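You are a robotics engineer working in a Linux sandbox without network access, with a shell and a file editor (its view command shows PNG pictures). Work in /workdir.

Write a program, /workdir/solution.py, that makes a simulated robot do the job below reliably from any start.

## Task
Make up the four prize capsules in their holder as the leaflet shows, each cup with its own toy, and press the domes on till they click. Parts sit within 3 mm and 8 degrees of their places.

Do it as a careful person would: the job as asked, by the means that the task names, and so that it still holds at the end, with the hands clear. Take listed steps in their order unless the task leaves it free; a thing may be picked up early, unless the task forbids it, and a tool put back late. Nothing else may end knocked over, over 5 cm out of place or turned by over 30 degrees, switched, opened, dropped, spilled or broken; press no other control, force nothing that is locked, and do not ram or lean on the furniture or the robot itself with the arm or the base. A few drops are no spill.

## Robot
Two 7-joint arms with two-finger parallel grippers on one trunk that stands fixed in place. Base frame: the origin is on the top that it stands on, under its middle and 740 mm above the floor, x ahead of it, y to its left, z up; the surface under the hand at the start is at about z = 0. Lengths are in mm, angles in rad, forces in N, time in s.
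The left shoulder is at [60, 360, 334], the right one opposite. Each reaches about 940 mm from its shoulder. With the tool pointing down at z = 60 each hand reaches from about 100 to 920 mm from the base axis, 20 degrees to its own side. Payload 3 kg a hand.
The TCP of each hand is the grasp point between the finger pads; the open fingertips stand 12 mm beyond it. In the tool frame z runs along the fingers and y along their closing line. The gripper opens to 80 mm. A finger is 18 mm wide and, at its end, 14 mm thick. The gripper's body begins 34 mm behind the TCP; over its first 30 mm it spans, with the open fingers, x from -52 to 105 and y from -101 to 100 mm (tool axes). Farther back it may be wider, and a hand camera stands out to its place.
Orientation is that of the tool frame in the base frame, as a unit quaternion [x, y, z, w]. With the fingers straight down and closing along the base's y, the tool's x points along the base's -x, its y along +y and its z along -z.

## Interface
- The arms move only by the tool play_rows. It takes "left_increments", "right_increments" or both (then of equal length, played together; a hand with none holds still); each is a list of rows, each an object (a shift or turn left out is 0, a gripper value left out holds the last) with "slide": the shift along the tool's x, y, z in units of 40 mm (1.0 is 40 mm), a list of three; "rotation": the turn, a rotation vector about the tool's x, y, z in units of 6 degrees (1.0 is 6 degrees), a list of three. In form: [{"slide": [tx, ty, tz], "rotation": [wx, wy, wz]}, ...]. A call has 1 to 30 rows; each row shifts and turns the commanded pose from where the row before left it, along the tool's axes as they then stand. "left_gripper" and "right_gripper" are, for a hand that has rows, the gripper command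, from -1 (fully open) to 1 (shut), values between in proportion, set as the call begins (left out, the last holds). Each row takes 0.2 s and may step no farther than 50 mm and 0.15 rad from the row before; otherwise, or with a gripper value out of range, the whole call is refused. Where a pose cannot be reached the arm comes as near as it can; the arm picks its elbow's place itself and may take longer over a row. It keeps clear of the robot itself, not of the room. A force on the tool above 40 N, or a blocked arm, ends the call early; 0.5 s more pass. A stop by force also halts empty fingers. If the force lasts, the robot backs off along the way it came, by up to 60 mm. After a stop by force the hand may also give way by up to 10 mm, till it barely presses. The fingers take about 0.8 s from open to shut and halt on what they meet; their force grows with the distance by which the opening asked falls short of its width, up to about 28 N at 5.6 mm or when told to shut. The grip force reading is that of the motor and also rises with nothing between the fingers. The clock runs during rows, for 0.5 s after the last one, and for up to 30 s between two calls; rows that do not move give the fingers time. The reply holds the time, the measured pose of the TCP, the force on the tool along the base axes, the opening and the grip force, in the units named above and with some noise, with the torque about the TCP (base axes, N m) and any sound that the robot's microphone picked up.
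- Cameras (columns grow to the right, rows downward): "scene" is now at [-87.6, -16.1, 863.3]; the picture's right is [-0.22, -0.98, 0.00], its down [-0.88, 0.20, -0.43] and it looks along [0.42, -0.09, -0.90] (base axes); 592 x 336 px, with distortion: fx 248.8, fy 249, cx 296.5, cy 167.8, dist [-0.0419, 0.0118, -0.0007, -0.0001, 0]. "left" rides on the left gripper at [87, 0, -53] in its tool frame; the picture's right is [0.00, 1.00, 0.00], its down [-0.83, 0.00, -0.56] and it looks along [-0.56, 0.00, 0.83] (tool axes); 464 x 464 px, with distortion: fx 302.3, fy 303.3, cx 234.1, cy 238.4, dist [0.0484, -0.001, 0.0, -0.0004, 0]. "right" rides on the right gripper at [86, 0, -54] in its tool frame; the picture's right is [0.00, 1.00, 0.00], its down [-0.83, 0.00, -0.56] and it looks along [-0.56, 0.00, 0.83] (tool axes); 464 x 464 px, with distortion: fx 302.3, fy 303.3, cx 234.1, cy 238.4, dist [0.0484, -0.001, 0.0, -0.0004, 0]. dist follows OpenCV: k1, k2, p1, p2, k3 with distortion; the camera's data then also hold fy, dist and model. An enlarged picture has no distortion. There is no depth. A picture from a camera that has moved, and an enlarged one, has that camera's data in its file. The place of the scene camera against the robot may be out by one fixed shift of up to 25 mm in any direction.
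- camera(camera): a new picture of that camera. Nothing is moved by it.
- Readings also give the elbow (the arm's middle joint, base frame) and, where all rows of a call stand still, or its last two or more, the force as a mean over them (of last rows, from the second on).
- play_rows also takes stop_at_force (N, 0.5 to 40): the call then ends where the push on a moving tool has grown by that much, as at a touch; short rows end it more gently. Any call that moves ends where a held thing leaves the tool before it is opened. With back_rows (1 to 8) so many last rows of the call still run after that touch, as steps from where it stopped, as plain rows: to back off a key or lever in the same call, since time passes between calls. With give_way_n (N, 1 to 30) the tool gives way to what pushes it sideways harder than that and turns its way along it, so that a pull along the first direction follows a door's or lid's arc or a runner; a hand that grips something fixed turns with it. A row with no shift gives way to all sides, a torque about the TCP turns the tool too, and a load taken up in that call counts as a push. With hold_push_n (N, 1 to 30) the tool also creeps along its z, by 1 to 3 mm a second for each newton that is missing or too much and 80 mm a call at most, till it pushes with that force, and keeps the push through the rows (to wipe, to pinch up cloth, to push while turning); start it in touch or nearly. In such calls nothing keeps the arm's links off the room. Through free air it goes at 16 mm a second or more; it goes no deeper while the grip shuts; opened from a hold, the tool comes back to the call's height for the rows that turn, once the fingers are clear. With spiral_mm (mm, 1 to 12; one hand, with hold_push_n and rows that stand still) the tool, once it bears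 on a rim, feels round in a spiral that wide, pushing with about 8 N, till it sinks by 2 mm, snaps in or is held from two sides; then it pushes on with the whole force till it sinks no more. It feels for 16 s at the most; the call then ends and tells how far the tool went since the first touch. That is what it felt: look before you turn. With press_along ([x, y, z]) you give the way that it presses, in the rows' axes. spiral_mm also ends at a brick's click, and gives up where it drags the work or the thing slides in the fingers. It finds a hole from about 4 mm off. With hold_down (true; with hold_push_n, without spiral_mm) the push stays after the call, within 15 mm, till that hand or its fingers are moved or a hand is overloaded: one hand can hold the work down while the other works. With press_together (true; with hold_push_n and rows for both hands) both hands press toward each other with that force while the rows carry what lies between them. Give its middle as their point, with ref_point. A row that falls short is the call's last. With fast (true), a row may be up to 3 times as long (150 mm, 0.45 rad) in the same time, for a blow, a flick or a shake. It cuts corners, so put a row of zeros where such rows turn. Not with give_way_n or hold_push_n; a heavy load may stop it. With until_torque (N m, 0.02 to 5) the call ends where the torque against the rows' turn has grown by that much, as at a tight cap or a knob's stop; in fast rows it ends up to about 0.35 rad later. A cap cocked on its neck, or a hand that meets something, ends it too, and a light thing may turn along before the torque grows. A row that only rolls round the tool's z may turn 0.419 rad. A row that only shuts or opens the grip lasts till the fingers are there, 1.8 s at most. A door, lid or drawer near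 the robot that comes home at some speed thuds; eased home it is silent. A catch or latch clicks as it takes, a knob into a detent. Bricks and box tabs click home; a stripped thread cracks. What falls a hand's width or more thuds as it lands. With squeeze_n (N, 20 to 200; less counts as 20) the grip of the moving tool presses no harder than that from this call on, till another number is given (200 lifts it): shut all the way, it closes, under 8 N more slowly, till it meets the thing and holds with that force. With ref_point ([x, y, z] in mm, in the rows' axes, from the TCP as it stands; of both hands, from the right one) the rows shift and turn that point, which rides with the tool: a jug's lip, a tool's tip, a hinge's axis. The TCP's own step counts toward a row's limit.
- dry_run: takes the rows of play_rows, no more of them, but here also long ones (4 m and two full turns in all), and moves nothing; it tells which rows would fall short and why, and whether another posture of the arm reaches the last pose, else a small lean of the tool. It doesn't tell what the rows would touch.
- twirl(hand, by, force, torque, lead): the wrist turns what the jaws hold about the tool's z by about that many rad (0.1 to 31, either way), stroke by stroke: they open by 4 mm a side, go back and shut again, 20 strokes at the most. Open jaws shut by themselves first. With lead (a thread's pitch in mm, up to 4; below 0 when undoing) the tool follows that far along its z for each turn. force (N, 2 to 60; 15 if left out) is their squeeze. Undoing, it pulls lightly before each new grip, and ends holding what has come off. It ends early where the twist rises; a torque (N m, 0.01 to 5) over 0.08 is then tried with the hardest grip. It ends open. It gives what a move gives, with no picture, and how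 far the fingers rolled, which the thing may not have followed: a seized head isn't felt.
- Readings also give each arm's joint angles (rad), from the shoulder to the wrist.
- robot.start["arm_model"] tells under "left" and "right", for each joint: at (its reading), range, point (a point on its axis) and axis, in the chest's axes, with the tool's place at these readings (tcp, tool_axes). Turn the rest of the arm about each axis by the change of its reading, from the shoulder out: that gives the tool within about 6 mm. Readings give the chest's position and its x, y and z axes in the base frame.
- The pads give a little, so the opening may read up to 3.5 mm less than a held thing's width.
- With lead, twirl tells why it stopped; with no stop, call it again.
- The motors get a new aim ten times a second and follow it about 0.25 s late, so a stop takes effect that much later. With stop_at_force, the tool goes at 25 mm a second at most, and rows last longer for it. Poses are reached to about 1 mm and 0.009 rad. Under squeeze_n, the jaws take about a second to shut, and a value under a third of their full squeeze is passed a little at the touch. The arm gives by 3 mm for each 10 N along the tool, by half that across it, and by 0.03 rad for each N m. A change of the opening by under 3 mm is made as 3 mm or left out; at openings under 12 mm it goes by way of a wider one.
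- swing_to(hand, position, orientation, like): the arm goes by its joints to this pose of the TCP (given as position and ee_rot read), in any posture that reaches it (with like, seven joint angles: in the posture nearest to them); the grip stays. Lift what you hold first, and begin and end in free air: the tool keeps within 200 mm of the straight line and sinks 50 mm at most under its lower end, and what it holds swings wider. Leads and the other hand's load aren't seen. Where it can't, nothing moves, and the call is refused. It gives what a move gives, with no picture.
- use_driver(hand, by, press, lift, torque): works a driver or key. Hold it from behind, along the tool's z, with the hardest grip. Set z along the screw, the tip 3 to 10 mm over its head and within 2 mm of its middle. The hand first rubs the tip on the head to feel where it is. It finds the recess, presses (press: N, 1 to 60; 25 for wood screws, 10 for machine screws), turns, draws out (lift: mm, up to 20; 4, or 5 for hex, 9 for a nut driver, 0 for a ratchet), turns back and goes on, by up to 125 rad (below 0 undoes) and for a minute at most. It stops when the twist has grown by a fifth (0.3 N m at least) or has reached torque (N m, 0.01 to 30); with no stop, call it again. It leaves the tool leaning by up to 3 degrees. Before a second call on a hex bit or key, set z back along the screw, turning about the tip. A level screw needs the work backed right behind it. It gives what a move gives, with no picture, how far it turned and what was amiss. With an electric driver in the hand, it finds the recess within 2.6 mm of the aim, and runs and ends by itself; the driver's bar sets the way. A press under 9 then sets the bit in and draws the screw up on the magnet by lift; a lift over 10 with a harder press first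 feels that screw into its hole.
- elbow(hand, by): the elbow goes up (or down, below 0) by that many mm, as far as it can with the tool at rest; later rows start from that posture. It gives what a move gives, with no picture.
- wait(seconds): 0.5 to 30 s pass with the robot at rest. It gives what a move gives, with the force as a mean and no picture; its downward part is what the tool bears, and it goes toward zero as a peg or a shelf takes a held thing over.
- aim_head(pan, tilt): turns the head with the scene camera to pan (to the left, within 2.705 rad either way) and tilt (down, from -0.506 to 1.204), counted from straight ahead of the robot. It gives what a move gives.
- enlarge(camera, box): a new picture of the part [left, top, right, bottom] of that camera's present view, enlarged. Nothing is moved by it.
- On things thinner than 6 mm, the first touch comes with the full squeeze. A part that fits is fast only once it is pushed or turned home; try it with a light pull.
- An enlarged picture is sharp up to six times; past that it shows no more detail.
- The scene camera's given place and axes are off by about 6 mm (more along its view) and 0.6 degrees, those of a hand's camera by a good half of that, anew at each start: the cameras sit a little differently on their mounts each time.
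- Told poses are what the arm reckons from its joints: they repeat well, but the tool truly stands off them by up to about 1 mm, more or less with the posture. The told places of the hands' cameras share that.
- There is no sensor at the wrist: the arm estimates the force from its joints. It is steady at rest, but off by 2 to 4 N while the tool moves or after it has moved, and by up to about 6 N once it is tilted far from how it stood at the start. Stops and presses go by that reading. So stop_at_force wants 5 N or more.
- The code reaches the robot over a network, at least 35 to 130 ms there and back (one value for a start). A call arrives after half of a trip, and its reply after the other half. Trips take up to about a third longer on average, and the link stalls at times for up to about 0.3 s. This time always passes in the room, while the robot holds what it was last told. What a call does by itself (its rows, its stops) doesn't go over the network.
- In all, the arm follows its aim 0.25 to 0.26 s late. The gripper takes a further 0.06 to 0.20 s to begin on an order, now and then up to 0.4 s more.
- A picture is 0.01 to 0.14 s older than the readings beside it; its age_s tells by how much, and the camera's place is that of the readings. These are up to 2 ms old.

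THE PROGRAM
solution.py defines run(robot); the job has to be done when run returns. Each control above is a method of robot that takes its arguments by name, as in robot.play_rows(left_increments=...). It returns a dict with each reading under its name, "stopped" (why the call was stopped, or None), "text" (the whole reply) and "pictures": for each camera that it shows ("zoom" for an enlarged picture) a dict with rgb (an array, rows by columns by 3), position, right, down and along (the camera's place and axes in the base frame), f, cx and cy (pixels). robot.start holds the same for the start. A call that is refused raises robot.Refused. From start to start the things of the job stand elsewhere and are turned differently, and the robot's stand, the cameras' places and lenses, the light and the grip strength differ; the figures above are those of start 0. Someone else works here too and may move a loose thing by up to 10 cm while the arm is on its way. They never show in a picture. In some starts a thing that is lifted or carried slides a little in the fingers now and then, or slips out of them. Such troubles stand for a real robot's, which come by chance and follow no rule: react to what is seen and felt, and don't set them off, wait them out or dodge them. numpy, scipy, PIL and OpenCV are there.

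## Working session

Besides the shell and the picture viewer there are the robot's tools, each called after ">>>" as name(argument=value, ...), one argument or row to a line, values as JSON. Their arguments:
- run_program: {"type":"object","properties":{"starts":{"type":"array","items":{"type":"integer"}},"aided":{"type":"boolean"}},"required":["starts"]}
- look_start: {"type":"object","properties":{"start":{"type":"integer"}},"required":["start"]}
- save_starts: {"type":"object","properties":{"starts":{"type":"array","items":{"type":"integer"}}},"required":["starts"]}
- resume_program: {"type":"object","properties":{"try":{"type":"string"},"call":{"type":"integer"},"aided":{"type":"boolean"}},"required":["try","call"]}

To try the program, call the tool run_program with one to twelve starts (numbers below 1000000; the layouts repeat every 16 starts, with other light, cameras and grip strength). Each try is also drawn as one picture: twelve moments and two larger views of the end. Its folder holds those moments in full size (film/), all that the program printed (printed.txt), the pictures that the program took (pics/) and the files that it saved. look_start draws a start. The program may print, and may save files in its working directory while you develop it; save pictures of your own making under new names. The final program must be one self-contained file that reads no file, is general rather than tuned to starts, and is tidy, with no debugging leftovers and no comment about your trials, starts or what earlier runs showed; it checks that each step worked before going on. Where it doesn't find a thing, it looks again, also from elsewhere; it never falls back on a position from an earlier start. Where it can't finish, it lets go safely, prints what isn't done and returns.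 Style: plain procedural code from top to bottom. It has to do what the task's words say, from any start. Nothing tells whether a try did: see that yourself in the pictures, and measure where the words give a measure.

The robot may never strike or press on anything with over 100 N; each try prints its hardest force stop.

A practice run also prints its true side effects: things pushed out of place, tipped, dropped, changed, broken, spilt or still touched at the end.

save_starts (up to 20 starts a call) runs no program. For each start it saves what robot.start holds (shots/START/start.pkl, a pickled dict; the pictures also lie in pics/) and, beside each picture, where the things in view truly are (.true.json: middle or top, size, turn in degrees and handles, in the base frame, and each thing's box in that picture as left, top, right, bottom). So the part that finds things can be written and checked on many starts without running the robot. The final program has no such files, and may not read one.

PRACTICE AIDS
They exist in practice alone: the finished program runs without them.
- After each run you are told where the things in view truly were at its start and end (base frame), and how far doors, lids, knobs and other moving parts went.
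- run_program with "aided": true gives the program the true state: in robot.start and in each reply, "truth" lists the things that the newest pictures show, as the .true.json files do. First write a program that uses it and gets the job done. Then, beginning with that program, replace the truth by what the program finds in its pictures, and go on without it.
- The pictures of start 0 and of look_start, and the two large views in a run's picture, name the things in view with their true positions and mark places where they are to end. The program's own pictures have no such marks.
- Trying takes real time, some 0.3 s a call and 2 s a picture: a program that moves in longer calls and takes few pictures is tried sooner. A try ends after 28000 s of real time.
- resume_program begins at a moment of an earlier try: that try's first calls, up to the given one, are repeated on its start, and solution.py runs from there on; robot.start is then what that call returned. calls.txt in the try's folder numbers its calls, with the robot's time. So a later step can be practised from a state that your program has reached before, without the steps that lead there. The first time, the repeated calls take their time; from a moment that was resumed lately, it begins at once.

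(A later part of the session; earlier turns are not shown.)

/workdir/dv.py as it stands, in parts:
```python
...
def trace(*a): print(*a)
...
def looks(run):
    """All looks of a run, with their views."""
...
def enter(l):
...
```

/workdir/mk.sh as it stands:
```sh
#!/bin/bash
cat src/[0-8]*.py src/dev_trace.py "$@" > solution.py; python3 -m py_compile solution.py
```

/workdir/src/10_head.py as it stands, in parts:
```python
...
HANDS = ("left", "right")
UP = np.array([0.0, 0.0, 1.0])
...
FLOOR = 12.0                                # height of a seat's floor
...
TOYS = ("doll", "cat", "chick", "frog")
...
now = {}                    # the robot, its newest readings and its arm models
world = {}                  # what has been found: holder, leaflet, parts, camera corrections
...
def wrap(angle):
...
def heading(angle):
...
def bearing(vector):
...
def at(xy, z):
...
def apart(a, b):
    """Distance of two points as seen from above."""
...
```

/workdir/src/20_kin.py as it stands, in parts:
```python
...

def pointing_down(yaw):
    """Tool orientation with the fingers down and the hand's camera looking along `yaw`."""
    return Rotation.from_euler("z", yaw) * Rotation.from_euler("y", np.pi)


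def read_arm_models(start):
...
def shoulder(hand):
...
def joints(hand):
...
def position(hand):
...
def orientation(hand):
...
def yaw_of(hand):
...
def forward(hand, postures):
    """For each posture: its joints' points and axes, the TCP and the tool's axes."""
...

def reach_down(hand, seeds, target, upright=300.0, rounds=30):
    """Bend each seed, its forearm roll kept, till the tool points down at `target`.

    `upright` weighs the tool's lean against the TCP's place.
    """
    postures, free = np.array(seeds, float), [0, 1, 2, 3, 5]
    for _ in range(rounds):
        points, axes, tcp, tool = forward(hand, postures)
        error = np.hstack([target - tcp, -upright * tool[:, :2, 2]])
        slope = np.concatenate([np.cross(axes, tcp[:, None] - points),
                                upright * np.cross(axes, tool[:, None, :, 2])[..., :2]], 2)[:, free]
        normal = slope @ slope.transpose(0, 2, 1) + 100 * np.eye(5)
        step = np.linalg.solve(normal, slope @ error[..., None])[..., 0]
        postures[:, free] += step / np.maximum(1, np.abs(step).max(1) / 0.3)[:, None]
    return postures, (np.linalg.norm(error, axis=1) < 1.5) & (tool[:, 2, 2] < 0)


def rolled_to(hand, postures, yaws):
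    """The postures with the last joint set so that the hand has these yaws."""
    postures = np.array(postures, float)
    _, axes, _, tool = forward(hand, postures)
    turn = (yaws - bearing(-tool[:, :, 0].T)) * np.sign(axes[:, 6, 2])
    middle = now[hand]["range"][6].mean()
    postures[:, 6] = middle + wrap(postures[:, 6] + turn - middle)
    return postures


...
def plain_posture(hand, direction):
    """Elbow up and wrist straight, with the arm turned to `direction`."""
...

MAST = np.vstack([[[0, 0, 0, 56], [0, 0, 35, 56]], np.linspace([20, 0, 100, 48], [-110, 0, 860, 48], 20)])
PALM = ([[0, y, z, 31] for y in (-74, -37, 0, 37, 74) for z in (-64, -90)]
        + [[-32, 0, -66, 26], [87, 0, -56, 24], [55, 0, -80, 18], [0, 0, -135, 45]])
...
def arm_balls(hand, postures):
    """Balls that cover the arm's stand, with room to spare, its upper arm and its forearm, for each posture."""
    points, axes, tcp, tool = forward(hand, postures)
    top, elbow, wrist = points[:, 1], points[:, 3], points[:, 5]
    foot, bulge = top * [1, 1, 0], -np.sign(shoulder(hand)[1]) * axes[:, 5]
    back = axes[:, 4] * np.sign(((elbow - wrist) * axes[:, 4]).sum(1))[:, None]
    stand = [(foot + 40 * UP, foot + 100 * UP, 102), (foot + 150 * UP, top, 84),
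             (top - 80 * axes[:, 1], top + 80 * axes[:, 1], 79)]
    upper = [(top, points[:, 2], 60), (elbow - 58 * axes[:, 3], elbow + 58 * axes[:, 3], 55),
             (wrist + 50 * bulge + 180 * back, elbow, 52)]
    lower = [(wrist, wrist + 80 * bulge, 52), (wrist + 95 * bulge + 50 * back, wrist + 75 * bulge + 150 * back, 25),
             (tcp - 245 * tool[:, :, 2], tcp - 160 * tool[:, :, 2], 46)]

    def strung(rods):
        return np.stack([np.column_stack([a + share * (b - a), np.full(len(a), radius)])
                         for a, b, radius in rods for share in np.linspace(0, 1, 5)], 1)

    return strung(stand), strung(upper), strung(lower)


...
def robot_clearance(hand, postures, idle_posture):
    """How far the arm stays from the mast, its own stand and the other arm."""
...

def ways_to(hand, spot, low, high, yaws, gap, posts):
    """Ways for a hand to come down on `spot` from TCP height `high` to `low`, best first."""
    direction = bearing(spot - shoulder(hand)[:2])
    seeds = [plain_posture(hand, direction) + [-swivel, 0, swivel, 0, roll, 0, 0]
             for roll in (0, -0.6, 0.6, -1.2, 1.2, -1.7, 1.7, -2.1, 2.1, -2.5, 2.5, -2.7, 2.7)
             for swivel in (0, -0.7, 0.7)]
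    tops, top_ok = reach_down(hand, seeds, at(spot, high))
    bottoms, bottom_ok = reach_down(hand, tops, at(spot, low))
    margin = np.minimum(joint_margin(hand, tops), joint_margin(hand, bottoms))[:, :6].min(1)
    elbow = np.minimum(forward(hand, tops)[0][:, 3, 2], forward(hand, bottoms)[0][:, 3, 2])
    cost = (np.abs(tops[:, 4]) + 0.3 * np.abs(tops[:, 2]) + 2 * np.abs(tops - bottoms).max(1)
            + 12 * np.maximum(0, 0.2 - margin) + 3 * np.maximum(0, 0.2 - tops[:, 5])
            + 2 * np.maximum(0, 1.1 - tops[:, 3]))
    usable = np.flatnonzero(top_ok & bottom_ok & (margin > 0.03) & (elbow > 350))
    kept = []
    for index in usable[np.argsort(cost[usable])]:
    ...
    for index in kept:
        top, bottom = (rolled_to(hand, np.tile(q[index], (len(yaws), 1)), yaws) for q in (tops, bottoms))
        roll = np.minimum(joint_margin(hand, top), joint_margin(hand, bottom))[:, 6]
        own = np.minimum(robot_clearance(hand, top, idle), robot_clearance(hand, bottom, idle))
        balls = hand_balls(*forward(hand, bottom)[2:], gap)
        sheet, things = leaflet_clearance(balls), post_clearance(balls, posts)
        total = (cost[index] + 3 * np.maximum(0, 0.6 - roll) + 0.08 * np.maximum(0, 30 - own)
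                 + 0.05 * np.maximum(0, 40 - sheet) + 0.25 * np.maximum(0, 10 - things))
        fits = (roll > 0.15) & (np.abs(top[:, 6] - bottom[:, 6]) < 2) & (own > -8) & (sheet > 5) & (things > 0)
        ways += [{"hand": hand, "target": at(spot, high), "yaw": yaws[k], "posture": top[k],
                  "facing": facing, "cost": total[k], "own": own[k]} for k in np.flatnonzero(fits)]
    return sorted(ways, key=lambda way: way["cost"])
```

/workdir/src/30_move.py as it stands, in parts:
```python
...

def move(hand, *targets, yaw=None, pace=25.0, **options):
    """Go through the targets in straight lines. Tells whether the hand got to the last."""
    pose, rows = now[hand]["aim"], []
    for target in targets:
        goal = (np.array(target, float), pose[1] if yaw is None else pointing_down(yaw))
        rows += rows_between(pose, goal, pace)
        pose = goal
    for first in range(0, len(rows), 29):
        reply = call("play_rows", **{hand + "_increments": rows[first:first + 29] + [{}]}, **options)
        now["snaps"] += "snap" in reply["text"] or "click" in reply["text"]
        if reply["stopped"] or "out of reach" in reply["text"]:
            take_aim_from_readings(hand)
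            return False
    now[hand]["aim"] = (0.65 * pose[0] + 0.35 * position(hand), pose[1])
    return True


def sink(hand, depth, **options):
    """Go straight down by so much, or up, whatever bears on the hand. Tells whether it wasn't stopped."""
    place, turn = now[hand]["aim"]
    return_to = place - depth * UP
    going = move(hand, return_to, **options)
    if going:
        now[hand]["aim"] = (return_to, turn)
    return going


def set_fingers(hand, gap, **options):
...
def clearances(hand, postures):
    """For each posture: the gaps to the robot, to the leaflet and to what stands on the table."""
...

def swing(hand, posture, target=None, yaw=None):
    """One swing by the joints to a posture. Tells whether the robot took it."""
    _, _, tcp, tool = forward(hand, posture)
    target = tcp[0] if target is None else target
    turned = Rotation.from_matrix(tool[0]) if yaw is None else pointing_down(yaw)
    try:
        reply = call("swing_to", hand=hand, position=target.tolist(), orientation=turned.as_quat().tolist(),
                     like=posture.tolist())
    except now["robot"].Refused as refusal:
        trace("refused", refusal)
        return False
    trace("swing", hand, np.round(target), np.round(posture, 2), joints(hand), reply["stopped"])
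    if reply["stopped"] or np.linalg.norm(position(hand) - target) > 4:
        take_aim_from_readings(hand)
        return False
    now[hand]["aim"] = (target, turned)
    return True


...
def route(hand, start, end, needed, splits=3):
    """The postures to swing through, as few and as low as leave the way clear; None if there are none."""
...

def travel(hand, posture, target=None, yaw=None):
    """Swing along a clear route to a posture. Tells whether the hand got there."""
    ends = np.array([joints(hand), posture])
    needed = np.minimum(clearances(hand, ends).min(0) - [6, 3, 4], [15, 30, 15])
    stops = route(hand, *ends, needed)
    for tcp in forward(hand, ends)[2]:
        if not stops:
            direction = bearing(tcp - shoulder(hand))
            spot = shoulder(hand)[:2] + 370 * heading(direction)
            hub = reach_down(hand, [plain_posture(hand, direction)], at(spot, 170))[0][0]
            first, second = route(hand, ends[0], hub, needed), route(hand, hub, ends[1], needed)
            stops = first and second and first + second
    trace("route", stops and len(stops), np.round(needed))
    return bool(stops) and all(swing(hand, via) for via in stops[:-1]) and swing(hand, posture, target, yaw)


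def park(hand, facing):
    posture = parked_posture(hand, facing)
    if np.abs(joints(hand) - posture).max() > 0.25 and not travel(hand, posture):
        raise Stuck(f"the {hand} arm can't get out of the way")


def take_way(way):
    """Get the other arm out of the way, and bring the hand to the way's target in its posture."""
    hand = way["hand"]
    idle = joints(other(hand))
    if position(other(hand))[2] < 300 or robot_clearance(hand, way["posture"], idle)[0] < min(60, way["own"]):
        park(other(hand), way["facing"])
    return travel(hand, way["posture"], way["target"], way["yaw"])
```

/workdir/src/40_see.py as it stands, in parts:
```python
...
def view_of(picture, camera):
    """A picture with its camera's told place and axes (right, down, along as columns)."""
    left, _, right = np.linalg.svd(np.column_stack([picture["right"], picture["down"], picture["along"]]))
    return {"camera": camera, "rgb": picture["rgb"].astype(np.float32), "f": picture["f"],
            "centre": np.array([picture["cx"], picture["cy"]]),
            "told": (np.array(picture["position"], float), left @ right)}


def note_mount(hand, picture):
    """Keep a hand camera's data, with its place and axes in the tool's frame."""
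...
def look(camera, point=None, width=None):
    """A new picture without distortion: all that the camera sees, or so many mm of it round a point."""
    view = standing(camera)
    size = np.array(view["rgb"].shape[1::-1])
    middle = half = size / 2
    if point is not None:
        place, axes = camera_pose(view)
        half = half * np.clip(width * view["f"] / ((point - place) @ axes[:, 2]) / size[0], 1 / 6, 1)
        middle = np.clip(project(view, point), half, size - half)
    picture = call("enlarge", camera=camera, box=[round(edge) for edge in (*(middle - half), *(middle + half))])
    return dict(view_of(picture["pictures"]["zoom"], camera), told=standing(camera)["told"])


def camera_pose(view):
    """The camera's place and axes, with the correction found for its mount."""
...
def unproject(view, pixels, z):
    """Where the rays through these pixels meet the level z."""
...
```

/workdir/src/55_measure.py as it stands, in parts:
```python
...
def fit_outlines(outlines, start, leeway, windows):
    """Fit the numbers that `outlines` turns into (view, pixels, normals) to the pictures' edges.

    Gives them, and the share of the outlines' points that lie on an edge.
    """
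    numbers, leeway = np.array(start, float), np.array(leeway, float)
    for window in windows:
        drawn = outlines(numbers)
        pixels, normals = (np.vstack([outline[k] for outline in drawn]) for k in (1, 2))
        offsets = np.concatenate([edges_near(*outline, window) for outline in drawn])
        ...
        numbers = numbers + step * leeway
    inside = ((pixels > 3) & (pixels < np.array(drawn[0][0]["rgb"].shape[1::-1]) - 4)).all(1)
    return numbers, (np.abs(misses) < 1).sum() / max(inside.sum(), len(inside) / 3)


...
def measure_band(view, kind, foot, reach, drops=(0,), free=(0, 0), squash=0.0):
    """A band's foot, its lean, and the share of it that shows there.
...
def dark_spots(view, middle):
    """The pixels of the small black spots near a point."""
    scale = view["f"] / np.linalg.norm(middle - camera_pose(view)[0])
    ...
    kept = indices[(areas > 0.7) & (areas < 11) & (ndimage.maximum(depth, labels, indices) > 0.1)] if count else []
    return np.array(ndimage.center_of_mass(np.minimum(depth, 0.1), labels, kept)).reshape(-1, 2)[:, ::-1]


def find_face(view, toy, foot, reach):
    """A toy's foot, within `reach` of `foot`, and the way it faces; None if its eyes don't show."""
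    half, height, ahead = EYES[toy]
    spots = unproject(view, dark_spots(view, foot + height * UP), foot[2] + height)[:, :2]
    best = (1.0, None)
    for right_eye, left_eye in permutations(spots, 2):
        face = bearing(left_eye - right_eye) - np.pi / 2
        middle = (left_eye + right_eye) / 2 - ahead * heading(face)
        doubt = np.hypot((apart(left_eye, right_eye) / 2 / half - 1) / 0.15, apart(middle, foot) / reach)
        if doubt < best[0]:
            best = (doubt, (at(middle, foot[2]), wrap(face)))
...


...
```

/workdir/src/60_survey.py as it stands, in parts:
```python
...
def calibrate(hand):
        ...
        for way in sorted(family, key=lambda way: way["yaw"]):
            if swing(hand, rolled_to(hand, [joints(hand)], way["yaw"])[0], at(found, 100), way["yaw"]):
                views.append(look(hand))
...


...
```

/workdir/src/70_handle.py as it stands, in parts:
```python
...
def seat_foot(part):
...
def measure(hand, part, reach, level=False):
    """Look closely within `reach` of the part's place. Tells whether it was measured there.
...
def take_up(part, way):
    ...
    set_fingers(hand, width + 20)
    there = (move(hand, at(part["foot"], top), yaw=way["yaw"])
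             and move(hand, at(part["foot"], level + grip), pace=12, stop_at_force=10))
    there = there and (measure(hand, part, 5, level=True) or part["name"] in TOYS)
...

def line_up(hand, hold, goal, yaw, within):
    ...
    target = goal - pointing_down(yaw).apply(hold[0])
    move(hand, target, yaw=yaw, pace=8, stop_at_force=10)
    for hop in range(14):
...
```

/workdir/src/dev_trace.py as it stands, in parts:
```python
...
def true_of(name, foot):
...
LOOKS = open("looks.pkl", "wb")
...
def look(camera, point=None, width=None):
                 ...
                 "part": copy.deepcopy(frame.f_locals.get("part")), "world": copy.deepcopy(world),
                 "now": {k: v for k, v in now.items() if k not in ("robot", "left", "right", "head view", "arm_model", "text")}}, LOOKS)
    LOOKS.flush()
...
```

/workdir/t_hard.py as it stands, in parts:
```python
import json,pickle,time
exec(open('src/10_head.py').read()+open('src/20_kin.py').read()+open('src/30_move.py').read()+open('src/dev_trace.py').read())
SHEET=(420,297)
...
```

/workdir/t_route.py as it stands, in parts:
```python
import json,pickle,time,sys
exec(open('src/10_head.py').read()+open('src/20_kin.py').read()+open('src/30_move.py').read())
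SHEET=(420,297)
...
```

```bash
cd /workdir
python3 - <<'E'
p='src/20_kin.py'; s=open(p).read()
def rep(a,b,n=1):
    global s
    assert s.count(a)>=1,a
    s=s.replace(a,b)
rep('''def pointing_down(yaw):
    """Tool orientation with the fingers down and the hand's camera looking along `yaw`."""
    return Rotation.from_euler("z", yaw) * Rotation.from_euler("y", np.pi)''','''def pointing_down(yaw, lean=0.0):
    """Tool orientation with the fingers down, or leaning forward, and the hand's camera looking along `yaw`."""
    return Rotation.from_euler("z", yaw) * Rotation.from_euler("y", np.pi - lean)''')
rep('''def reach_down(hand, seeds, target, upright=300.0, rounds=30):
    """Bend each seed, its forearm roll kept, till the tool points down at `target`.

    `upright` weighs the tool's lean against the TCP's place.
    """''','''def reach_down(hand, seeds, target, slant=(0, 0), upright=300.0, rounds=30):
    """Bend each seed, its forearm roll kept, till the tool points down at `target`.

    `slant` is the level part of the fingers' direction; `upright` weighs it against the TCP's place.
    """''')
rep("-upright * tool[:, :2, 2]]","upright * (slant - tool[:, :2, 2])]")
rep('''    turn = (yaws - bearing(-tool[:, :, 0].T)) * np.sign(axes[:, 6, 2])
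''','''    behind = -(heading(yaws).T[..., None] * tool[:, :2]).sum(1)
    turn = bearing(behind.T) * np.sign((axes[:, 6] * tool[:, :, 2]).sum(1))
''')
rep("[[0, 0, 0, 56], [0, 0, 35, 56]], np.linspace([20, 0, 100, 48], [-110, 0, 860, 48], 20)","[0, 0, -20, 56], np.linspace([0, 0, 20, 35], [0, 0, 80, 35], 4),\n                  np.linspace([-5, 0, 110, 30], [-110, 0, 860, 36], 24)")
rep("(foot + 40 * UP, foot + 100 * UP, 102)","(foot + 20 * UP, foot + 100 * UP, 103)")
rep('''def ways_to(hand, spot, low, high, yaws, gap, posts):
    """Ways for a hand to come down on `spot` from TCP height `high` to `low`, best first."""''','''def ways_to(hand, spot, low, high, yaws, gap, posts, lean=0.0):
    """Ways for a hand to come down on `spot` from TCP height `high` to `low`, best first.

    A hand that leans takes only one yaw.
    """''')
rep('''    tops, top_ok = reach_down(hand, seeds, at(spot, high))
    bottoms, bottom_ok = reach_down(hand, tops, at(spot, low))''','''    slant = np.sin(lean) * heading(yaws[0])
    tops, top_ok = reach_down(hand, seeds, at(spot, high), slant)
    bottoms, bottom_ok = reach_down(hand, tops, at(spot, low), slant)''')
rep('''(own > -8) & (sheet > 5) & (things > 0)
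        ways += [{"hand": hand, "target": at(spot, high), "yaw": yaws[k], "posture": top[k],''','''(own > 2) & (sheet > 5) & (things > 0)
        fits &= (balls[:, -len(PALM):, 2] - balls[:, -len(PALM):, 3]).min(1) > FLOOR + 2
        ways += [{"hand": hand, "target": at(spot, high), "yaw": yaws[k], "lean": lean, "posture": top[k],''')
open(p,'w').write(s)
p='src/30_move.py'; s=open(p).read()
rep("def move(hand, *targets, yaw=None, pace=25.0","def move(hand, *targets, turn=None, pace=25.0")
rep("pose[1] if yaw is None else pointing_down(yaw))","pose[1] if turn is None else turn)")
rep('''    place, turn = now[hand]["aim"]
    return_to = place - depth * UP
    going = move(hand, return_to, **options)
    if going:
        now[hand]["aim"] = (return_to, turn)
    return going''','''    place, turn = now[hand]["aim"]
    going = move(hand, place - depth * UP, **options)
    if going:
        now[hand]["aim"] = (place - depth * UP, turn)
    return going''')
rep("def swing(hand, posture, target=None, yaw=None):","def swing(hand, posture, target=None, turn=None):")
rep("turned = Rotation.from_matrix(tool[0]) if yaw is None else pointing_down(yaw)","turn = Rotation.from_matrix(tool[0]) if turn is None else turn")
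rep("orientation=turned.as_quat()","orientation=turn.as_quat()"); rep("= (target, turned)","= (target, turn)")
a=s.index("def travel("); b=s.index("def park(")
s=s[:a]+'''def open_postures(hand, ends):
    """Plain postures ahead of the shoulder, from which most others can be reached."""
    side, top = np.sign(shoulder(hand)[1]), shoulder(hand)
    directions = [side * np.clip(side * bearing(tcp - top), -0.8, 0.5) for tcp in forward(hand, ends)[2]]
    return [reach_down(hand, [plain_posture(hand, direction)], at(top[:2] + reach * heading(direction), height))[0][0]
            for reach, height in ((370, 170), (440, 380)) for direction in directions + [0.4 * side]]


def travel(hand, posture, target=None, turn=None):
    """Swing along a clear route to a posture. Tells whether the hand got there."""
    ends = np.array([joints(hand), posture])
    needed = np.minimum(clearances(hand, ends).min(0) - [3, 3, 4], [12, 30, 15])
    stops = route(hand, *ends, needed)
    for hub in [] if stops else open_postures(hand, ends):
        first = route(hand, ends[0], hub, needed)
        second = first and route(hand, hub, ends[1], needed)
        if second:
            stops = first + second
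            break
    trace("route", stops and len(stops), np.round(needed))
    return bool(stops) and all(swing(hand, via) for via in stops[:-1]) and swing(hand, posture, target, turn)


'''+s[b:]
rep('way["target"], way["yaw"])','way["target"], pointing_down(way["yaw"], way["lean"]))')
open(p,'w').write(s)
p='src/60_survey.py'; s=open(p).read()
rep('at(found, 100), way["yaw"])','at(found, 100), pointing_down(way["yaw"]))')
open(p,'w').write(s)
E
cat t_route.py; cat > t_map.py <<'E'
from dv import *
read_arm_models(pickle.load(open('shots/0/start.pkl','rb')))
for h,run in (('left','018'),('right','020')):
  D=pickle.load(open(f'runs/{run}_start0/probe.pkl','rb'))
  Q=np.array([d['after'] if d['ok'] else d['q'] for d in D]); ok=np.array([d['ok'] for d in D])
  c=robot_clearance(h,Q,D[0]['idle']); print(np.sort(c[ok])[:20].round(),np.sort(c[~ok]).round())
for c,z in (((194,-335),35),((69,217),24),((93,215),31),((193,-434),13.5),((93,-17),13.5),((1,129),34),((60,-230),34),((185,360),34)):
    c=np.array(c,float); ob=min([shoulder(h)[:2] for h in HANDS]+[np.zeros(2)],key=lambda o:apart(o,c)-(103 if o.any() else 35)); t=time.time()
    for lean in (0,.15,.3,.42,.54):
        W=[w for h in HANDS for dy in (0,-.35,.35) for w in ways_to(h,c,z+9*np.sin(lean),z+46,np.array([bearing(ob-c)+dy]),69,[],lean)]
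        print(c,lean,len(W),[(w['hand'],round(w['own']),round(w['cost'],1)) for w in sorted(W,key=lambda w:w['cost'])[:3]])
    print(time.time()-t)
E
python3 t_map.py
```

```text
import json,pickle,time,sys
exec(open('src/10_head.py').read()+open('src/20_kin.py').read()+open('src/30_move.py').read())
SHEET=(420,297)
np.set_printoptions(precision=2,suppress=True,linewidth=160)
log=[]
def trace(*a):
    if a[0]=='route': log.append(a[1])
def swing(hand,posture,target=None,yaw=None):
    now[hand+'_joint angles']=posture; now[hand+'_position']=forward(hand,posture)[2][0]; log.append(f"z{now[hand+'_position'][2]:.0f}"); return True
def skyline(): return SKY
Y=np.radians(np.arange(-180,180,15))
for i in map(int,sys.argv[1:]):
    s=pickle.load(open(f'shots/{i}/start.pkl','rb')); now.update(s); read_arm_models(s)
    T=json.load(open(f'shots/{i}/pics/000_scene.true.json'))['things']
    l=[t for t in T if t['name']=='capsule leaflet'][0]; a=np.radians(l['yaw']); ac=at(heading(a),0); back=at(heading(a+np.pi/2),0)
    world['leaflet']=(at(l['centre'],0)-96*back,ac,back*0.45+UP*0.893)
    seats=[np.array([340,l['centre'][1]-20+d]) for d in (120,40,-40,-120)]
    for h in HANDS: swing(h,parked_posture(h,-0.38*np.sign(shoulder(h)[1])))
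    P=[t for t in T if 'leaflet' not in t['name']]
    for kind,low,gap,top,seatlow in (('cup',24,68,38,36),('toy',33,42,52,50),('dome',13.5,68,67,47)):
      SKY=[[0,0,1e4,36]]+[[*q,36,top] for q in seats]
      for k,t in enumerate([t for t in P if kind in t['name']]):
        t0=time.time(); log.clear()
        posts=[[*u['centre'][:2],u['size'][0]/2,u['size'][2]] for u in P if u is not t]
        spot=np.array(t['centre'][:2])
        W=sorted(sum([ways_to(h,spot,low,low+46,Y,gap,posts) for h in HANDS],[]),key=lambda w:w['cost'])
        ok=False
        for w in W[:3]:
            try:
                if take_way(w): ok=True; break
            except Stuck as e: log.append(str(e))
        ok2=False
        if ok:
            h=w['hand']; now[h]['load']=low; log.append('|')
            V=ways_to(h,seats[k],seatlow,low+top+10,Y,gap,[])
            V.sort(key=lambda v:v['cost']+0.3*np.abs(v['posture']-joints(h)).max())
            for v in V[:3]:
                if take_way(v): ok2=True; break
            now[h]['load']=0
        if not ok2 or None in log or max(x for x in log if isinstance(x,int))>4 or time.time()-t0>3: print(i,kind,spot,len(W),w['hand'],round(w['cost'],1),ok,ok2,log,round(time.time()-t0,1))
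[-15.  -7.  -7.  -6.  -4.  -4.  -3.  -2.  -0.  -0.  -0.  -0.   1.   2.   2.   3.   3.   4.   4.   5.] [-39. -31. -31. -30. -30. -26. -26. -24. -23. -23. -22. -21. -21. -20. -18. -18. -17. -15. -14. -14. -12. -11. -10. -10.  -9.  -5.   3.]
[-9. -7. -5. -4. -3. -3. -3. -3. -1. -1. -0. -0.  0.  0.  0.  0.  1.  2.  2.  2.] [-47. -30. -27. -26. -23. -22. -22. -20. -18. -18. -17. -16. -16. -15. -14. -12. -12. -12. -11. -11.  -7.  -4.  -4.  -2.  -1.  -1.  -0.   2.   3.   8.]
[ 194. -335.] 0 0 []
[ 194. -335.] 0.15 0 []
[ 194. -335.] 0.3 0 []
[ 194. -335.] 0.42 6 [('left', 6, np.float64(2.2)), ('left', 5, np.float64(2.3)), ('left', 3, np.float64(2.5))]
[ 194. -335.] 0.54 8 [('left', 14, np.float64(1.6)), ('left', 12, np.float64(1.7)), ('left', 12, np.float64(1.8))]
0.750438928604126
[ 69. 217.] 0 0 []
[ 69. 217.] 0.15 0 []
[ 69. 217.] 0.3 25 [('right', 4, np.float64(2.7)), ('right', 3, np.float64(3.3)), ('right', 4, np.float64(3.9))]
[ 69. 217.] 0.42 11 [('right', 12, np.float64(3.1)), ('right', 12, np.float64(3.6)), ('right', 12, np.float64(3.7))]
[ 69. 217.] 0.54 0 []
0.9281585216522217
[ 93. 215.] 0 0 []
[ 93. 215.] 0.15 0 []
[ 93. 215.] 0.3 28 [('right', 10, np.float64(2.1)), ('right', 10, np.float64(2.5)), ('right', 5, np.float64(2.6))]
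[ 93. 215.] 0.42 15 [('right', 17, np.float64(1.9)), ('right', 18, np.float64(2.3)), ('right', 18, np.float64(2.4))]
[ 93. 215.] 0.54 15 [('right', 24, np.float64(2.3)), ('right', 14, np.float64(2.6)), ('right', 24, np.float64(2.6))]
0.8982071876525879
[ 193. -434.] 0 0 []
[ 193. -434.] 0.15 10 [('right', 3, np.float64(7.5)), ('right', 3, np.float64(7.5)), ('right', 3, np.float64(7.8))]
[ 193. -434.] 0.3 16 [('right', 13, np.float64(6.9)), ('right', 13, np.float64(6.9)), ('right', 13, np.float64(7.2))]
[ 193. -434.] 0.42 0 []
[ 193. -434.] 0.54 0 []
0.610316276550293
[ 93. -17.] 0 25 [('right', 4, np.float64(3.1)), ('right', 4, np.float64(3.1)), ('left', 4, np.float64(3.7))]
[ 93. -17.] 0.15 26 [('right', 12, np.float64(2.6)), ('left', 14, np.float64(3.0)), ('left', 14, np.float64(3.0))]
[ 93. -17.] 0.3 27 [('left', 24, np.float64(2.0)), ('right', 17, np.float64(2.0)), ('left', 24, np.float64(2.0))]
[ 93. -17.] 0.42 0 []
[ 93. -17.] 0.54 0 []
1.0841741561889648
[  1. 129.] 0 3 [('left', 7, np.float64(8.4)), ('left', 10, np.float64(9.4)), ('left', 7, np.float64(10.8))]
[  1. 129.] 0.15 2 [('left', 12, np.float64(9.0)), ('left', 7, np.float64(9.1))]
[  1. 129.] 0.3 2 [('right', 10, np.float64(3.5)), ('right', 4, np.float64(4.0))]
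[  1. 129.] 0.42 5 [('right', 14, np.float64(2.4)), ('right', 10, np.float64(2.8)), ('right', 18, np.float64(2.8))]
[  1. 129.] 0.54 2 [('right', 12, np.float64(2.5)), ('right', 16, np.float64(3.0))]
0.7722389698028564
[  60. -230.] 0 0 []
[  60. -230.] 0.15 0 []
[  60. -230.] 0.3 0 []
[  60. -230.] 0.42 0 []
[  60. -230.] 0.54 6 [('left', 6, np.float64(4.2)), ('left', 6, np.float64(5.3)), ('left', 6, np.float64(5.9))]
0.872833251953125
[185. 360.] 0 0 []
[185. 360.] 0.15 0 []
[185. 360.] 0.3 0 []
[185. 360.] 0.42 0 []
[185. 360.] 0.54 3 [('right', 3, np.float64(2.5)), ('right', 2, np.float64(2.6)), ('right', 2, np.float64(3.3))]
0.7447137832641602
```

```bash
cd /workdir && head -3 runs/019_start0/calls.txt | cut -c1-200; grep -n "" runs/019_start0/calls.txt | sed -n 262,275p | cut -c1-160; python3 - <<'E'
def edit(p):
    global s,path
    if path: open(path,'w').write(s)
    path=p; s=open(p).read() if p else None
path=None
def rep(a,b):
    global s
    assert s.count(a)==1,(s.count(a),a)
    s=s.replace(a,b)
edit('src/55_measure.py')
rep('''"""The pixels of the small black spots near a point."""''','''"""The pixels of the small black spots near a point, and how faint each is against what lies round it."""''')
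rep('''    return np.array(ndimage.center_of_mass(np.minimum(depth, 0.1), labels, kept)).reshape(-1, 2)[:, ::-1]
''','''    spots = np.array(ndimage.center_of_mass(np.minimum(depth, 0.1), labels, kept)).reshape(-1, 2)
    circle = heading(np.arange(16) * np.pi / 8)[:, None]
    inner, outer = (ndimage.map_coordinates(value, spots.T[..., None] + radius * scale * circle, order=1, mode="nearest")
                    for radius in (0.5, 2.1))
    return spots[:, ::-1], np.maximum(0, inner.mean(1) / (np.sort(outer)[:, 3] + 1) - 0.4) / 0.45
''')
rep('''    spots = unproject(view, dark_spots(view, foot + height * UP), foot[2] + height)[:, :2]
    best = (1.0, None)
    for right_eye, left_eye in permutations(spots, 2):
''','''    pixels, faint = dark_spots(view, foot + height * UP)
    spots, best = unproject(view, pixels, foot[2] + height)[:, :2], (1.0, None)
    for pair in map(list, permutations(range(len(spots)), 2)):
        right_eye, left_eye = spots[pair]
''')
rep('''        doubt = np.hypot((apart(left_eye, right_eye) / 2 / half - 1) / 0.15, apart(middle, foot) / reach)
''','''        doubt = np.linalg.norm([(apart(left_eye, right_eye) / 2 / half - 1) / 0.15, apart(middle, foot) / reach,
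                                faint[pair].max()])
''')
edit('src/40_see.py')
rep('''"centre": np.array([picture["cx"], picture["cy"]]),
''','''"centre": np.array([picture["cx"], picture["cy"]]), "size": np.array(picture["rgb"].shape[1::-1]),
''')
rep('''    size = np.array(view["rgb"].shape[1::-1])
''','''    size = view["size"]
''')
edit('src/55_measure.py')
rep('np.array(drawn[0][0]["rgb"].shape[1::-1])','drawn[0][0]["size"]')
edit('src/dev_trace.py')
rep('''"now": {k: v for k, v in now.items() if k not in ("robot", "left", "right", "head view", "arm_model", "text")}}, LOOKS)''','''"now": {k: strip(v) for k, v in now.items() if k not in ("robot", "arm_model", "text", "pictures")}}, LOOKS)''')
s+='''

def strip(v):
    return {k: strip(x) for k, x in v.items() if k != "rgb"} if isinstance(v, dict) else v


def restore(robot, run):
    import glob
    with open(glob.glob(f"/workdir/runs/{run}*/looks.pkl")[0], "rb") as h:
        while True:
            l = pickle.load(h)
            if l["now"]["t"] >= robot.start["t"] - 0.25: break
    world.update(l["world"]); now.update(l["now"])
    if "left" not in now:
        s = pickle.load(open("/workdir/shots/0/start.pkl", "rb")); now.update(s); read_arm_models(s)
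        for hand in HANDS: note_mount(hand, s["pictures"][hand])
    now.update(robot.start, robot=robot)
    for hand in HANDS: now[hand].setdefault("aim", (position(hand), orientation(hand)))
    trace("restored", l["now"]["t"], robot.start["t"], l["by"], l["part"])
    return l["part"]
'''
edit('src/70_handle.py')
s=s.replace('yaw=way["yaw"])\n','turn=pointing_down(way["yaw"]))\n').replace('move(hand, target, yaw=yaw,','move(hand, target, turn=pointing_down(yaw),')
edit(None)
E
cat > t_face.py <<'E'
from dv import *
R={n:[] for n in TOYS}
for r in sorted(sum([glob.glob(f'runs/{a}*') for a in sys.argv[1:]],[])):
  if not glob.glob(r+'/looks.pkl'): continue
  for l in looks(r):
    if l['by']=='measure' and l['part']['name'] in TOYS:
        v=enter(l); p=l['part']; t=true_of(p['name'],p['foot'])
        if not t or abs(t['foot_top_z'][0]-p['foot'][2])>2 or apart(t['centre'],p['foot'])>6: continue
        f=np.radians(t['yaw']-90); c=at(t['centre'],t['foot_top_z'][0]); aside=np.degrees(wrap(bearing(camera_pose(v)[0]-c)-f))
        g=find_face(v,p['name'],p['foot'],(l['width']-36)/2)
        if g is None:
            if abs(aside)<60: print('miss',l['file'],p['name'],round(aside))
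            continue
        d=heading(bearing(c-camera_pose(v)[0])); e=(g[0]-c)[:2]; ye=np.degrees(wrap(g[1]-f))
        R[p['name']].append((e@d,np.cross(at(d,0),at(e,0))[2],ye,abs(aside)))
        if abs(ye)>3 or np.linalg.norm(e)>2.5: print('bad',l['file'],p['name'],round(aside),e,round(ye))
for n in TOYS: a=np.array(R[n]); print(n,len(a),np.median(a,0),a.std(0),a[:,3].max())
E
python3 t_face.py 013 016 019
```

```text
1 2.4 s play_rows
2 5.3 s play_rows
3 8.2 s swing_to
262:262 339.1 s play_rows
263:263 340.1 s play_rows
264:264 341.2 s play_rows
265:265 342.0 s swing_to
266:266 344.6 s play_rows
267:267 344.6 s enlarge
268:268 346.7 s swing_to
269:269 349.0 s swing_to
270:270 350.6 s swing_to
271:271 350.7 s enlarge
272:272 350.9 s enlarge
273:273 350.9 s enlarge
274:274 351.0 s enlarge
275:275 351.1 s enlarge
bad runs/013_start0/pics/146_zoom.png doll 37 [-0.3  -2.72] 1
bad runs/013_start0/pics/248_zoom.png chick 82 [ 0.5 -2.7] 2
bad runs/013_start0/pics/251_zoom.png chick 18 [-0.21 -2.55] 0
bad runs/013_start0/pics/256_zoom.png chick 16 [-0.15 -2.71] -1
doll 10 [-0.93  0.35  0.34  3.38] [ 0.88  1.09  0.38 13.81] 38.71907701544159
cat 16 [-0.17  0.12 -0.08  2.48] [0.33 0.42 0.45 6.07] 22.318654419182
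chick 10 [ 0.49  0.38 -0.07 18.01] [ 0.92  1.06  0.89 25.55] 81.82806426850694
frog 26 [ 1.03 -0.23 -0.05  2.97] [ 0.58  0.97  0.41 35.78] 119.20498985934961
```

```bash
cd /workdir && awk '$2>300 && $2<314' runs/019_start0/calls.txt | tr '\n' ';'; cat > e15.py <<'E'


def see_frog(hand, part, tag):
    goal = seat_foot(part)
    ok = measure(hand, part, 6)
    ring, _, share = measure_band(look(hand, at(goal, 25), 75), "cup", at(goal, 12), 4)
    trace("FROG", tag, ok, part["foot"] - goal, "cup", ring - goal, share)


def run(robot):
    part = restore(robot, "019")
    hand = min(HANDS, key=lambda h: position(h)[2])
    goal = seat_foot(part); part["foot"] = goal.copy()
    see_frog(hand, part, "start")
    y0 = yaw_of(hand)
    for yaw, dest, gap, turn in ((np.pi / 2, (0, 0), 22, 0), (0, (0, 0), 22, 0), (np.pi / 2, (2, 0), 21, 0), (0, (0, 2), 21, 0), (0.78, (0, 0), 20, 0), (0, (0, 0), 20, 0.3), (0, (0, 0), 19, -0.3), (0, (0, 0), 21, 0.3), (0.5, (0, 0), 18, -0.5)):
        set_fingers(hand, 34)
        move(hand, at(goal[:2] + dest, 60), turn=pointing_down(yaw))
        move(hand, at(goal[:2] + dest, 51.3), pace=6)
        g = set_fingers(hand, 26)
        g = set_fingers(hand, gap)
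        trace("NUDGE", np.degrees(yaw), dest, gap, np.degrees(turn), "gap", g, position(hand) - goal, now[hand + "_grasp_force"], now[hand + "_wrist_force"])
        if turn: move(hand, now[hand]["aim"][0], turn=pointing_down(yaw + turn))
        set_fingers(hand, g + 3)
        set_fingers(hand, 34)
        move(hand, at(goal, 60), at(goal, 75))
        move(hand, at(goal, 75), turn=pointing_down(0))
        see_frog(hand, part, "after")
E
./mk.sh e15.py
```

```text
227 301.6 s swing_to;228 301.6 s enlarge;229 301.7 s enlarge;230 303.3 s play_rows;231 304.5 s play_rows;232 306.1 s play_rows;233 308.0 s play_rows;234 310.3 s play_rows;235 311.9 s play_rows;236 311.9 s enlarge;237 312.0 s enlarge;238 313.0 s swing_to;239 313.1 s enlarge;240 313.2 s enlarge;241 313.3 s enlarge;
```

>>> resume_program(
  try="019_start0",
  call=237,
  aided=true,
)

```text
start 0: the program ran to its end; ended at 468 s after 105 calls; force stops 0; side effects: none; picture: runs/024_start0/film.png
truly, at the start (base frame, mm): pink capsule cup middle [82.0, 184.0, 13.0], turned 34.0 degrees; toy doll middle [198.0, -45.0, 16.0], turned 23.0 degrees; blue capsule cup middle [312.0, 185.0, 13.0], turned 163.0 degrees; toy cat middle [306.0, 258.0, 18.0], turned 11.0 degrees; orange capsule cup middle [229.0, 289.0, 13.0], turned -108.0 degrees; toy chick middle [118.0, -204.0, 16.0], turned 118.0 degrees; purple capsule cup middle [391.0, 300.0, 13.0], turned -136.0 degrees; toy frog middle [197.0, 8.0, 15.0], turned 126.0 degrees; clear capsule dome middle [216.0, -342.0, 16.0], turned 37.0 degrees; clear capsule dome middle [400.0, -273.0, 16.0], turned 149.0 degrees; clear capsule dome middle [82.0, -117.0, 16.0], turned 34.0 degrees; clear capsule dome middle [193.0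, -434.0, 16.0], turned -82.0 degrees; capsule leaflet middle [575.0, 34.0, 133.0], turned -83.0 degrees; gift box leaflet middle [851.0, 280.0, 133.0], turned 90.0 degrees
truly, at the end (base frame, mm): purple capsule cup middle [290.0, -200.0, 25.0], turned -136.0 degrees; toy frog middle [296.0, -200.0, 31.0], turned -72.0 degrees; clear capsule dome middle [216.0, -342.0, 16.0], turned 37.0 degrees; clear capsule dome middle [82.0, -117.0, 16.0], turned 34.0 degrees; clear capsule dome middle [193.0, -434.0, 16.0], turned -82.0 degrees; capsule leaflet middle [575.0, 34.0, 133.0], turned -83.0 degrees
```

```bash
cd /workdir && cut -c1-200 runs/024*/trace.txt
```

```text
[312] restored 311.9 312.0 measure {'name': 'frog', 'seat': 3, 'foot': array([ 290.72, -199.72,   16.  ]), 'face': -3.1402963112254856}
[312] face frog [ 288.81 -201.31   16.  ] 178.5 True | err [ 0.81 -0.31  0.  ] tilt 0 yaw err -0.5
[312] FROG start True [-0.96 -1.3   0.  ] cup [ 0.96  0.45 -4.  ] 1.0
[322] NUDGE 90.0 (0, 0) 22 0.0 gap 22.1 [ 0.03  0.9  35.6 ] 0.8 [1.7, -1.0, 1.2]
[331] face frog [ 290.14 -201.4    16.  ] 178.2 True | err [ 1.14 -0.4   0.  ] tilt 0 yaw err -0.8
[331] FROG after True [ 0.37 -1.39  0.  ] cup [ 0.96  0.54 -4.  ] 1.0
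[344] NUDGE 0.0 (0, 0) 22 0.0 gap 22.3 [-0.37  0.1  35.5 ] 0.6 [1.5, -2.7, 1.7]
[350] face frog [ 290.21 -199.95   16.  ] 178.3 True | err [1.21 0.05 0.  ] tilt 0 yaw err -0.7
[350] FROG after True [0.44 0.05 0.  ] cup [ 1.02  0.52 -4.  ] 1.0
[361] NUDGE 90.0 (2, 0) 21 0.0 gap 19.0 [ 2.33 -0.9  37.7 ] 11.6 [2.1, -2.3, 3.8]
[369] face frog [ 292.59 -200.7    16.  ] -179.2 True | err [0.59 0.3  0.  ] tilt 0 yaw err -1.2
[369] FROG after True [ 2.83 -0.7   0.  ] cup [ 1.16  0.59 -4.  ] 1.0
[377] NUDGE 0.0 (0, 2) 21 0.0 gap 20.6 [ 0.43  0.8  39.2 ] 0.1 [0.0, -1.0, -1.0]
[384] face frog [ 293.13 -198.43   16.  ] -170.9 True | err [ 1.13 -0.43  0.  ] tilt 0 yaw err 0.1
[384] FROG after True [3.36 1.57 0.  ] cup [ 1.24  0.42 -4.  ] 1.0
[392] NUDGE 44.69 (0, 0) 20 0.0 gap 20.2 [ 1.23 -1.1  39.9 ] 0.1 [-0.1, -2.0, -1.8]
[400] face frog [ 293.07 -198.81   16.  ] -170.4 True | err [1.07 0.19 0.  ] tilt 0 yaw err -0.4
[400] FROG after True [3.3  1.19 0.  ] cup [ 1.07  0.43 -4.  ] 0.92
[408] NUDGE 0.0 (0, 0) 20 17.19 gap 20.4 [ 0.73 -0.9  40.  ] 0.0 [1.6, -1.9, 6.6]
[416] face frog [ 293.07 -198.81   16.  ] -170.4 False | err [-2.93  2.19  0.  ] tilt 0 yaw err -19.4
[416] FROG after False [3.3  1.19 0.  ] cup [ 1.4   0.58 -4.  ] 0.93
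[425] NUDGE 0.0 (0, 0) 19 -17.19 gap 13.0 [ 1.13 -0.8  39.9 ] 0.1 [1.6, -1.2, 2.6]
[433] face frog [ 293.07 -198.81   16.  ] -170.4 False | err [-3.93  3.19  0.  ] tilt 0 yaw err -8.4
[433] FROG after False [3.3  1.19 0.  ] cup [ 1.28  0.19 -4.  ] 0.86
[443] NUDGE 0.0 (0, 0) 21 17.19 gap 21.1 [ 0.73 -1.1  40.3 ] 0.1 [1.5, -1.5, 8.6]
[451] face frog [ 298.84 -199.89   16.  ] -157.5 True | err [0.84 0.11 0.  ] tilt 0 yaw err 0.5
[451] FROG after True [9.07 0.11 0.  ] cup [ 1.69 -0.07 -4.  ] 0.86
[460] NUDGE 28.65 (0, 0) 18 -28.65 gap 18.0 [-0.47 -1.9  40.6 ] 0.1 [1.9, -1.2, -0.5]
[468] face frog [ 296.9  -199.84   16.  ] -161.6 True | err [0.9  0.16 0.  ] tilt 0 yaw err 0.4
[468] FROG after True [7.13 0.17 0.  ] cup [ 1.12 -0.58 -4.  ] 1.0
```

```bash
cd /workdir && python3 - <<'E'
s=open('e15.py').read()
s=s.replace(", (0.78, (0, 0), 20, 0), (0, (0, 0), 20, 0.3), (0, (0, 0), 19, -0.3), (0, (0, 0), 21, 0.3), (0.5, (0, 0), 18, -0.5))",")").replace("((np.pi / 2, (0, 0), 22, 0), (0, (0, 0), 22, 0), ","(")
s+='''

plain_call = call


def call(name, **a):
    r = plain_call(name, **a)
    if name == "play_rows":
        h = "left" if "left_increments" in a else "right"
        trace("   ", len(a[h + "_increments"]), a.get(h + "_gripper"), position(h), now[h]["aim"][0], now[h + "_finger_gap"], now[h + "_wrist_force"], r["stopped"], r["text"][:r["text"].find("t:")][:150])
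    return r
'''
open('e16.py','w').write(s)
E
./mk.sh e16.py
```

```text
(no output)
```

>>> resume_program(
  try="019_start0",
  call=237,
  aided=true,
)

```text
start 0: the program ran to its end; ended at 345 s after 24 calls; force stops 0; side effects: none; picture: runs/025_start0/film.png
truly, at the start (base frame, mm): pink capsule cup middle [82.0, 184.0, 13.0], turned 34.0 degrees; toy doll middle [198.0, -45.0, 16.0], turned 23.0 degrees; blue capsule cup middle [312.0, 185.0, 13.0], turned 163.0 degrees; toy cat middle [306.0, 258.0, 18.0], turned 11.0 degrees; orange capsule cup middle [229.0, 289.0, 13.0], turned -108.0 degrees; toy chick middle [118.0, -204.0, 16.0], turned 118.0 degrees; purple capsule cup middle [391.0, 300.0, 13.0], turned -136.0 degrees; toy frog middle [197.0, 8.0, 15.0], turned 126.0 degrees; clear capsule dome middle [216.0, -342.0, 16.0], turned 37.0 degrees; clear capsule dome middle [400.0, -273.0, 16.0], turned 149.0 degrees; clear capsule dome middle [82.0, -117.0, 16.0], turned 34.0 degrees; clear capsule dome middle [193.0, -434.0, 16.0], turned -82.0 degrees; capsule leaflet middle [575.0, 34.0, 133.0], turned -83.0 degrees; gift box leaflet middle [851.0, 280.0, 133.0], turned 90.0 degrees
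truly, at the end (base frame, mm): orange capsule cup middle [290.0, -120.0, 25.0], turned 162.0 degrees; toy chick middle [290.0, -121.0, 32.0], turned -91.0 degrees; purple capsule cup middle [290.0, -199.0, 25.0], turned -136.0 degrees; toy frog middle [293.0, -199.0, 31.0], turned -86.0 degrees; clear capsule dome middle [216.0, -342.0, 16.0], turned 37.0 degrees; clear capsule dome middle [400.0, -273.0, 16.0], turned 149.0 degrees; clear capsule dome middle [82.0, -117.0, 16.0], turned 34.0 degrees; clear capsule dome middle [193.0, -434.0, 16.0], turned -82.0 degrees; capsule leaflet middle [575.0, 34.0, 133.0], turned -83.0 degrees
```

```bash
cd /workdir && cut -c1-220 runs/025*/trace.txt | grep -v face
```

```text
[312] FROG start True [-0.98 -1.32  0.  ] cup [ 1.    0.44 -4.  ] 1.0
[314]     7 0.15 [ 290.1 -199.5   93.1] [ 290.2 -199.4   93.2] 35.0 [2.9, -2.1, -3.7] None 
[317]     13 None [ 291.4 -200.6   61.5] [ 290.2 -199.4   93.2] 35.0 [1.0, -1.1, -0.1] None 
[318]     3 None [ 292.3 -199.4   51.1] [ 291.4 -200.6   61.5] 35.0 [0.9, -0.2, 0.9] None 
[321]     7 0.35 [ 292.2 -199.4   51. ] [ 291.95 -199.79   51.23] 25.2 [0.8, -0.2, 0.7] None 
[322]     7 0.47 [ 292.7 -200.7   55.8] [ 291.95 -199.79   51.23] 15.4 [0.5, 0.2, 3.4] stopped in row 2 (left hand): the held thing left the tool; the commanded pose is now the measured one 
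[322] NUDGE 90.0 (2, 0) 21 0.0 gap 15.4 [ 2.93 -0.7  39.8 ] 1.3 [0.5, 0.2, 3.4]
[324]     7 0.54 [ 293.1 -200.7   55.9] [ 291.95 -199.79   51.23] 18.7 [1.0, -0.5, -1.9] stopped in row 3 (left hand): the held thing left the tool; the commanded pose is now the measured one 
[326]     7 0.15 [ 293.1 -200.7   55.9] [ 291.95 -199.79   51.23] 33.6 [1.0, -0.7, -1.9] None 
[327]     3 None [ 290.8 -200.9   80.2] [ 291.95 -199.79   51.23] 33.6 [0.8, -1.5, -2.1] None 
[330]     12 None [ 291.  -200.7   78. ] [ 290.13 -200.32   76.82] 33.6 [0.8, -0.7, -0.4] None 
[330] FROG after True [ 3.63 -2.38  0.  ] cup [ 1.28  0.6  -4.  ] 1.0
[332]     7 0.15 [ 291.  -200.7   77.9] [ 290.2  -200.25   76.05] 33.6 [0.7, -0.5, -0.3] None 
[333]     2 None [ 290.6 -198.4   62.1] [ 290.2  -200.25   76.05] 33.6 [0.5, 0.1, 0.0] None 
[334]     3 None [ 290.3 -198.8   52.1] [ 290.06 -198.14   60.73] 33.6 [0.5, -0.8, 1.9] None 
[336]     7 0.35 [ 290.2 -198.8   52.1] [ 289.95 -198.28   51.58] 25.7 [0.4, -0.9, 2.0] None 
[338]     7 0.47 [ 290.2 -198.8   52.2] [ 289.95 -198.28   51.58] 21.6 [0.5, -0.6, 2.3] None 
[338] NUDGE 0.0 (0, 2) 21 0.0 gap 21.6 [ 0.43  1.2  36.2 ] 2.7 [0.5, -0.6, 2.3]
[340]     7 0.39 [ 290.2 -198.8   52.1] [ 289.95 -198.28   51.58] 24.5 [0.5, -0.8, 1.7] None 
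[343]     7 0.15 [ 290.3 -198.7   52.5] [ 289.95 -198.28   51.58] 34.6 [0.7, -0.3, 1.1] None 
[344]     3 None [ 289.7 -200.4   75.6] [ 289.95 -198.28   51.58] 34.6 [2.2, -0.9, -1.2] None 
[345]     2 None [ 289.8 -200.3   75.4] [ 289.74 -200.14   75.21] 34.6 [2.3, -0.9, -1.2] None 
[345] FROG after True [3.5  1.33 0.  ] cup [ 1.05  0.45 -4.  ] 1.0
```

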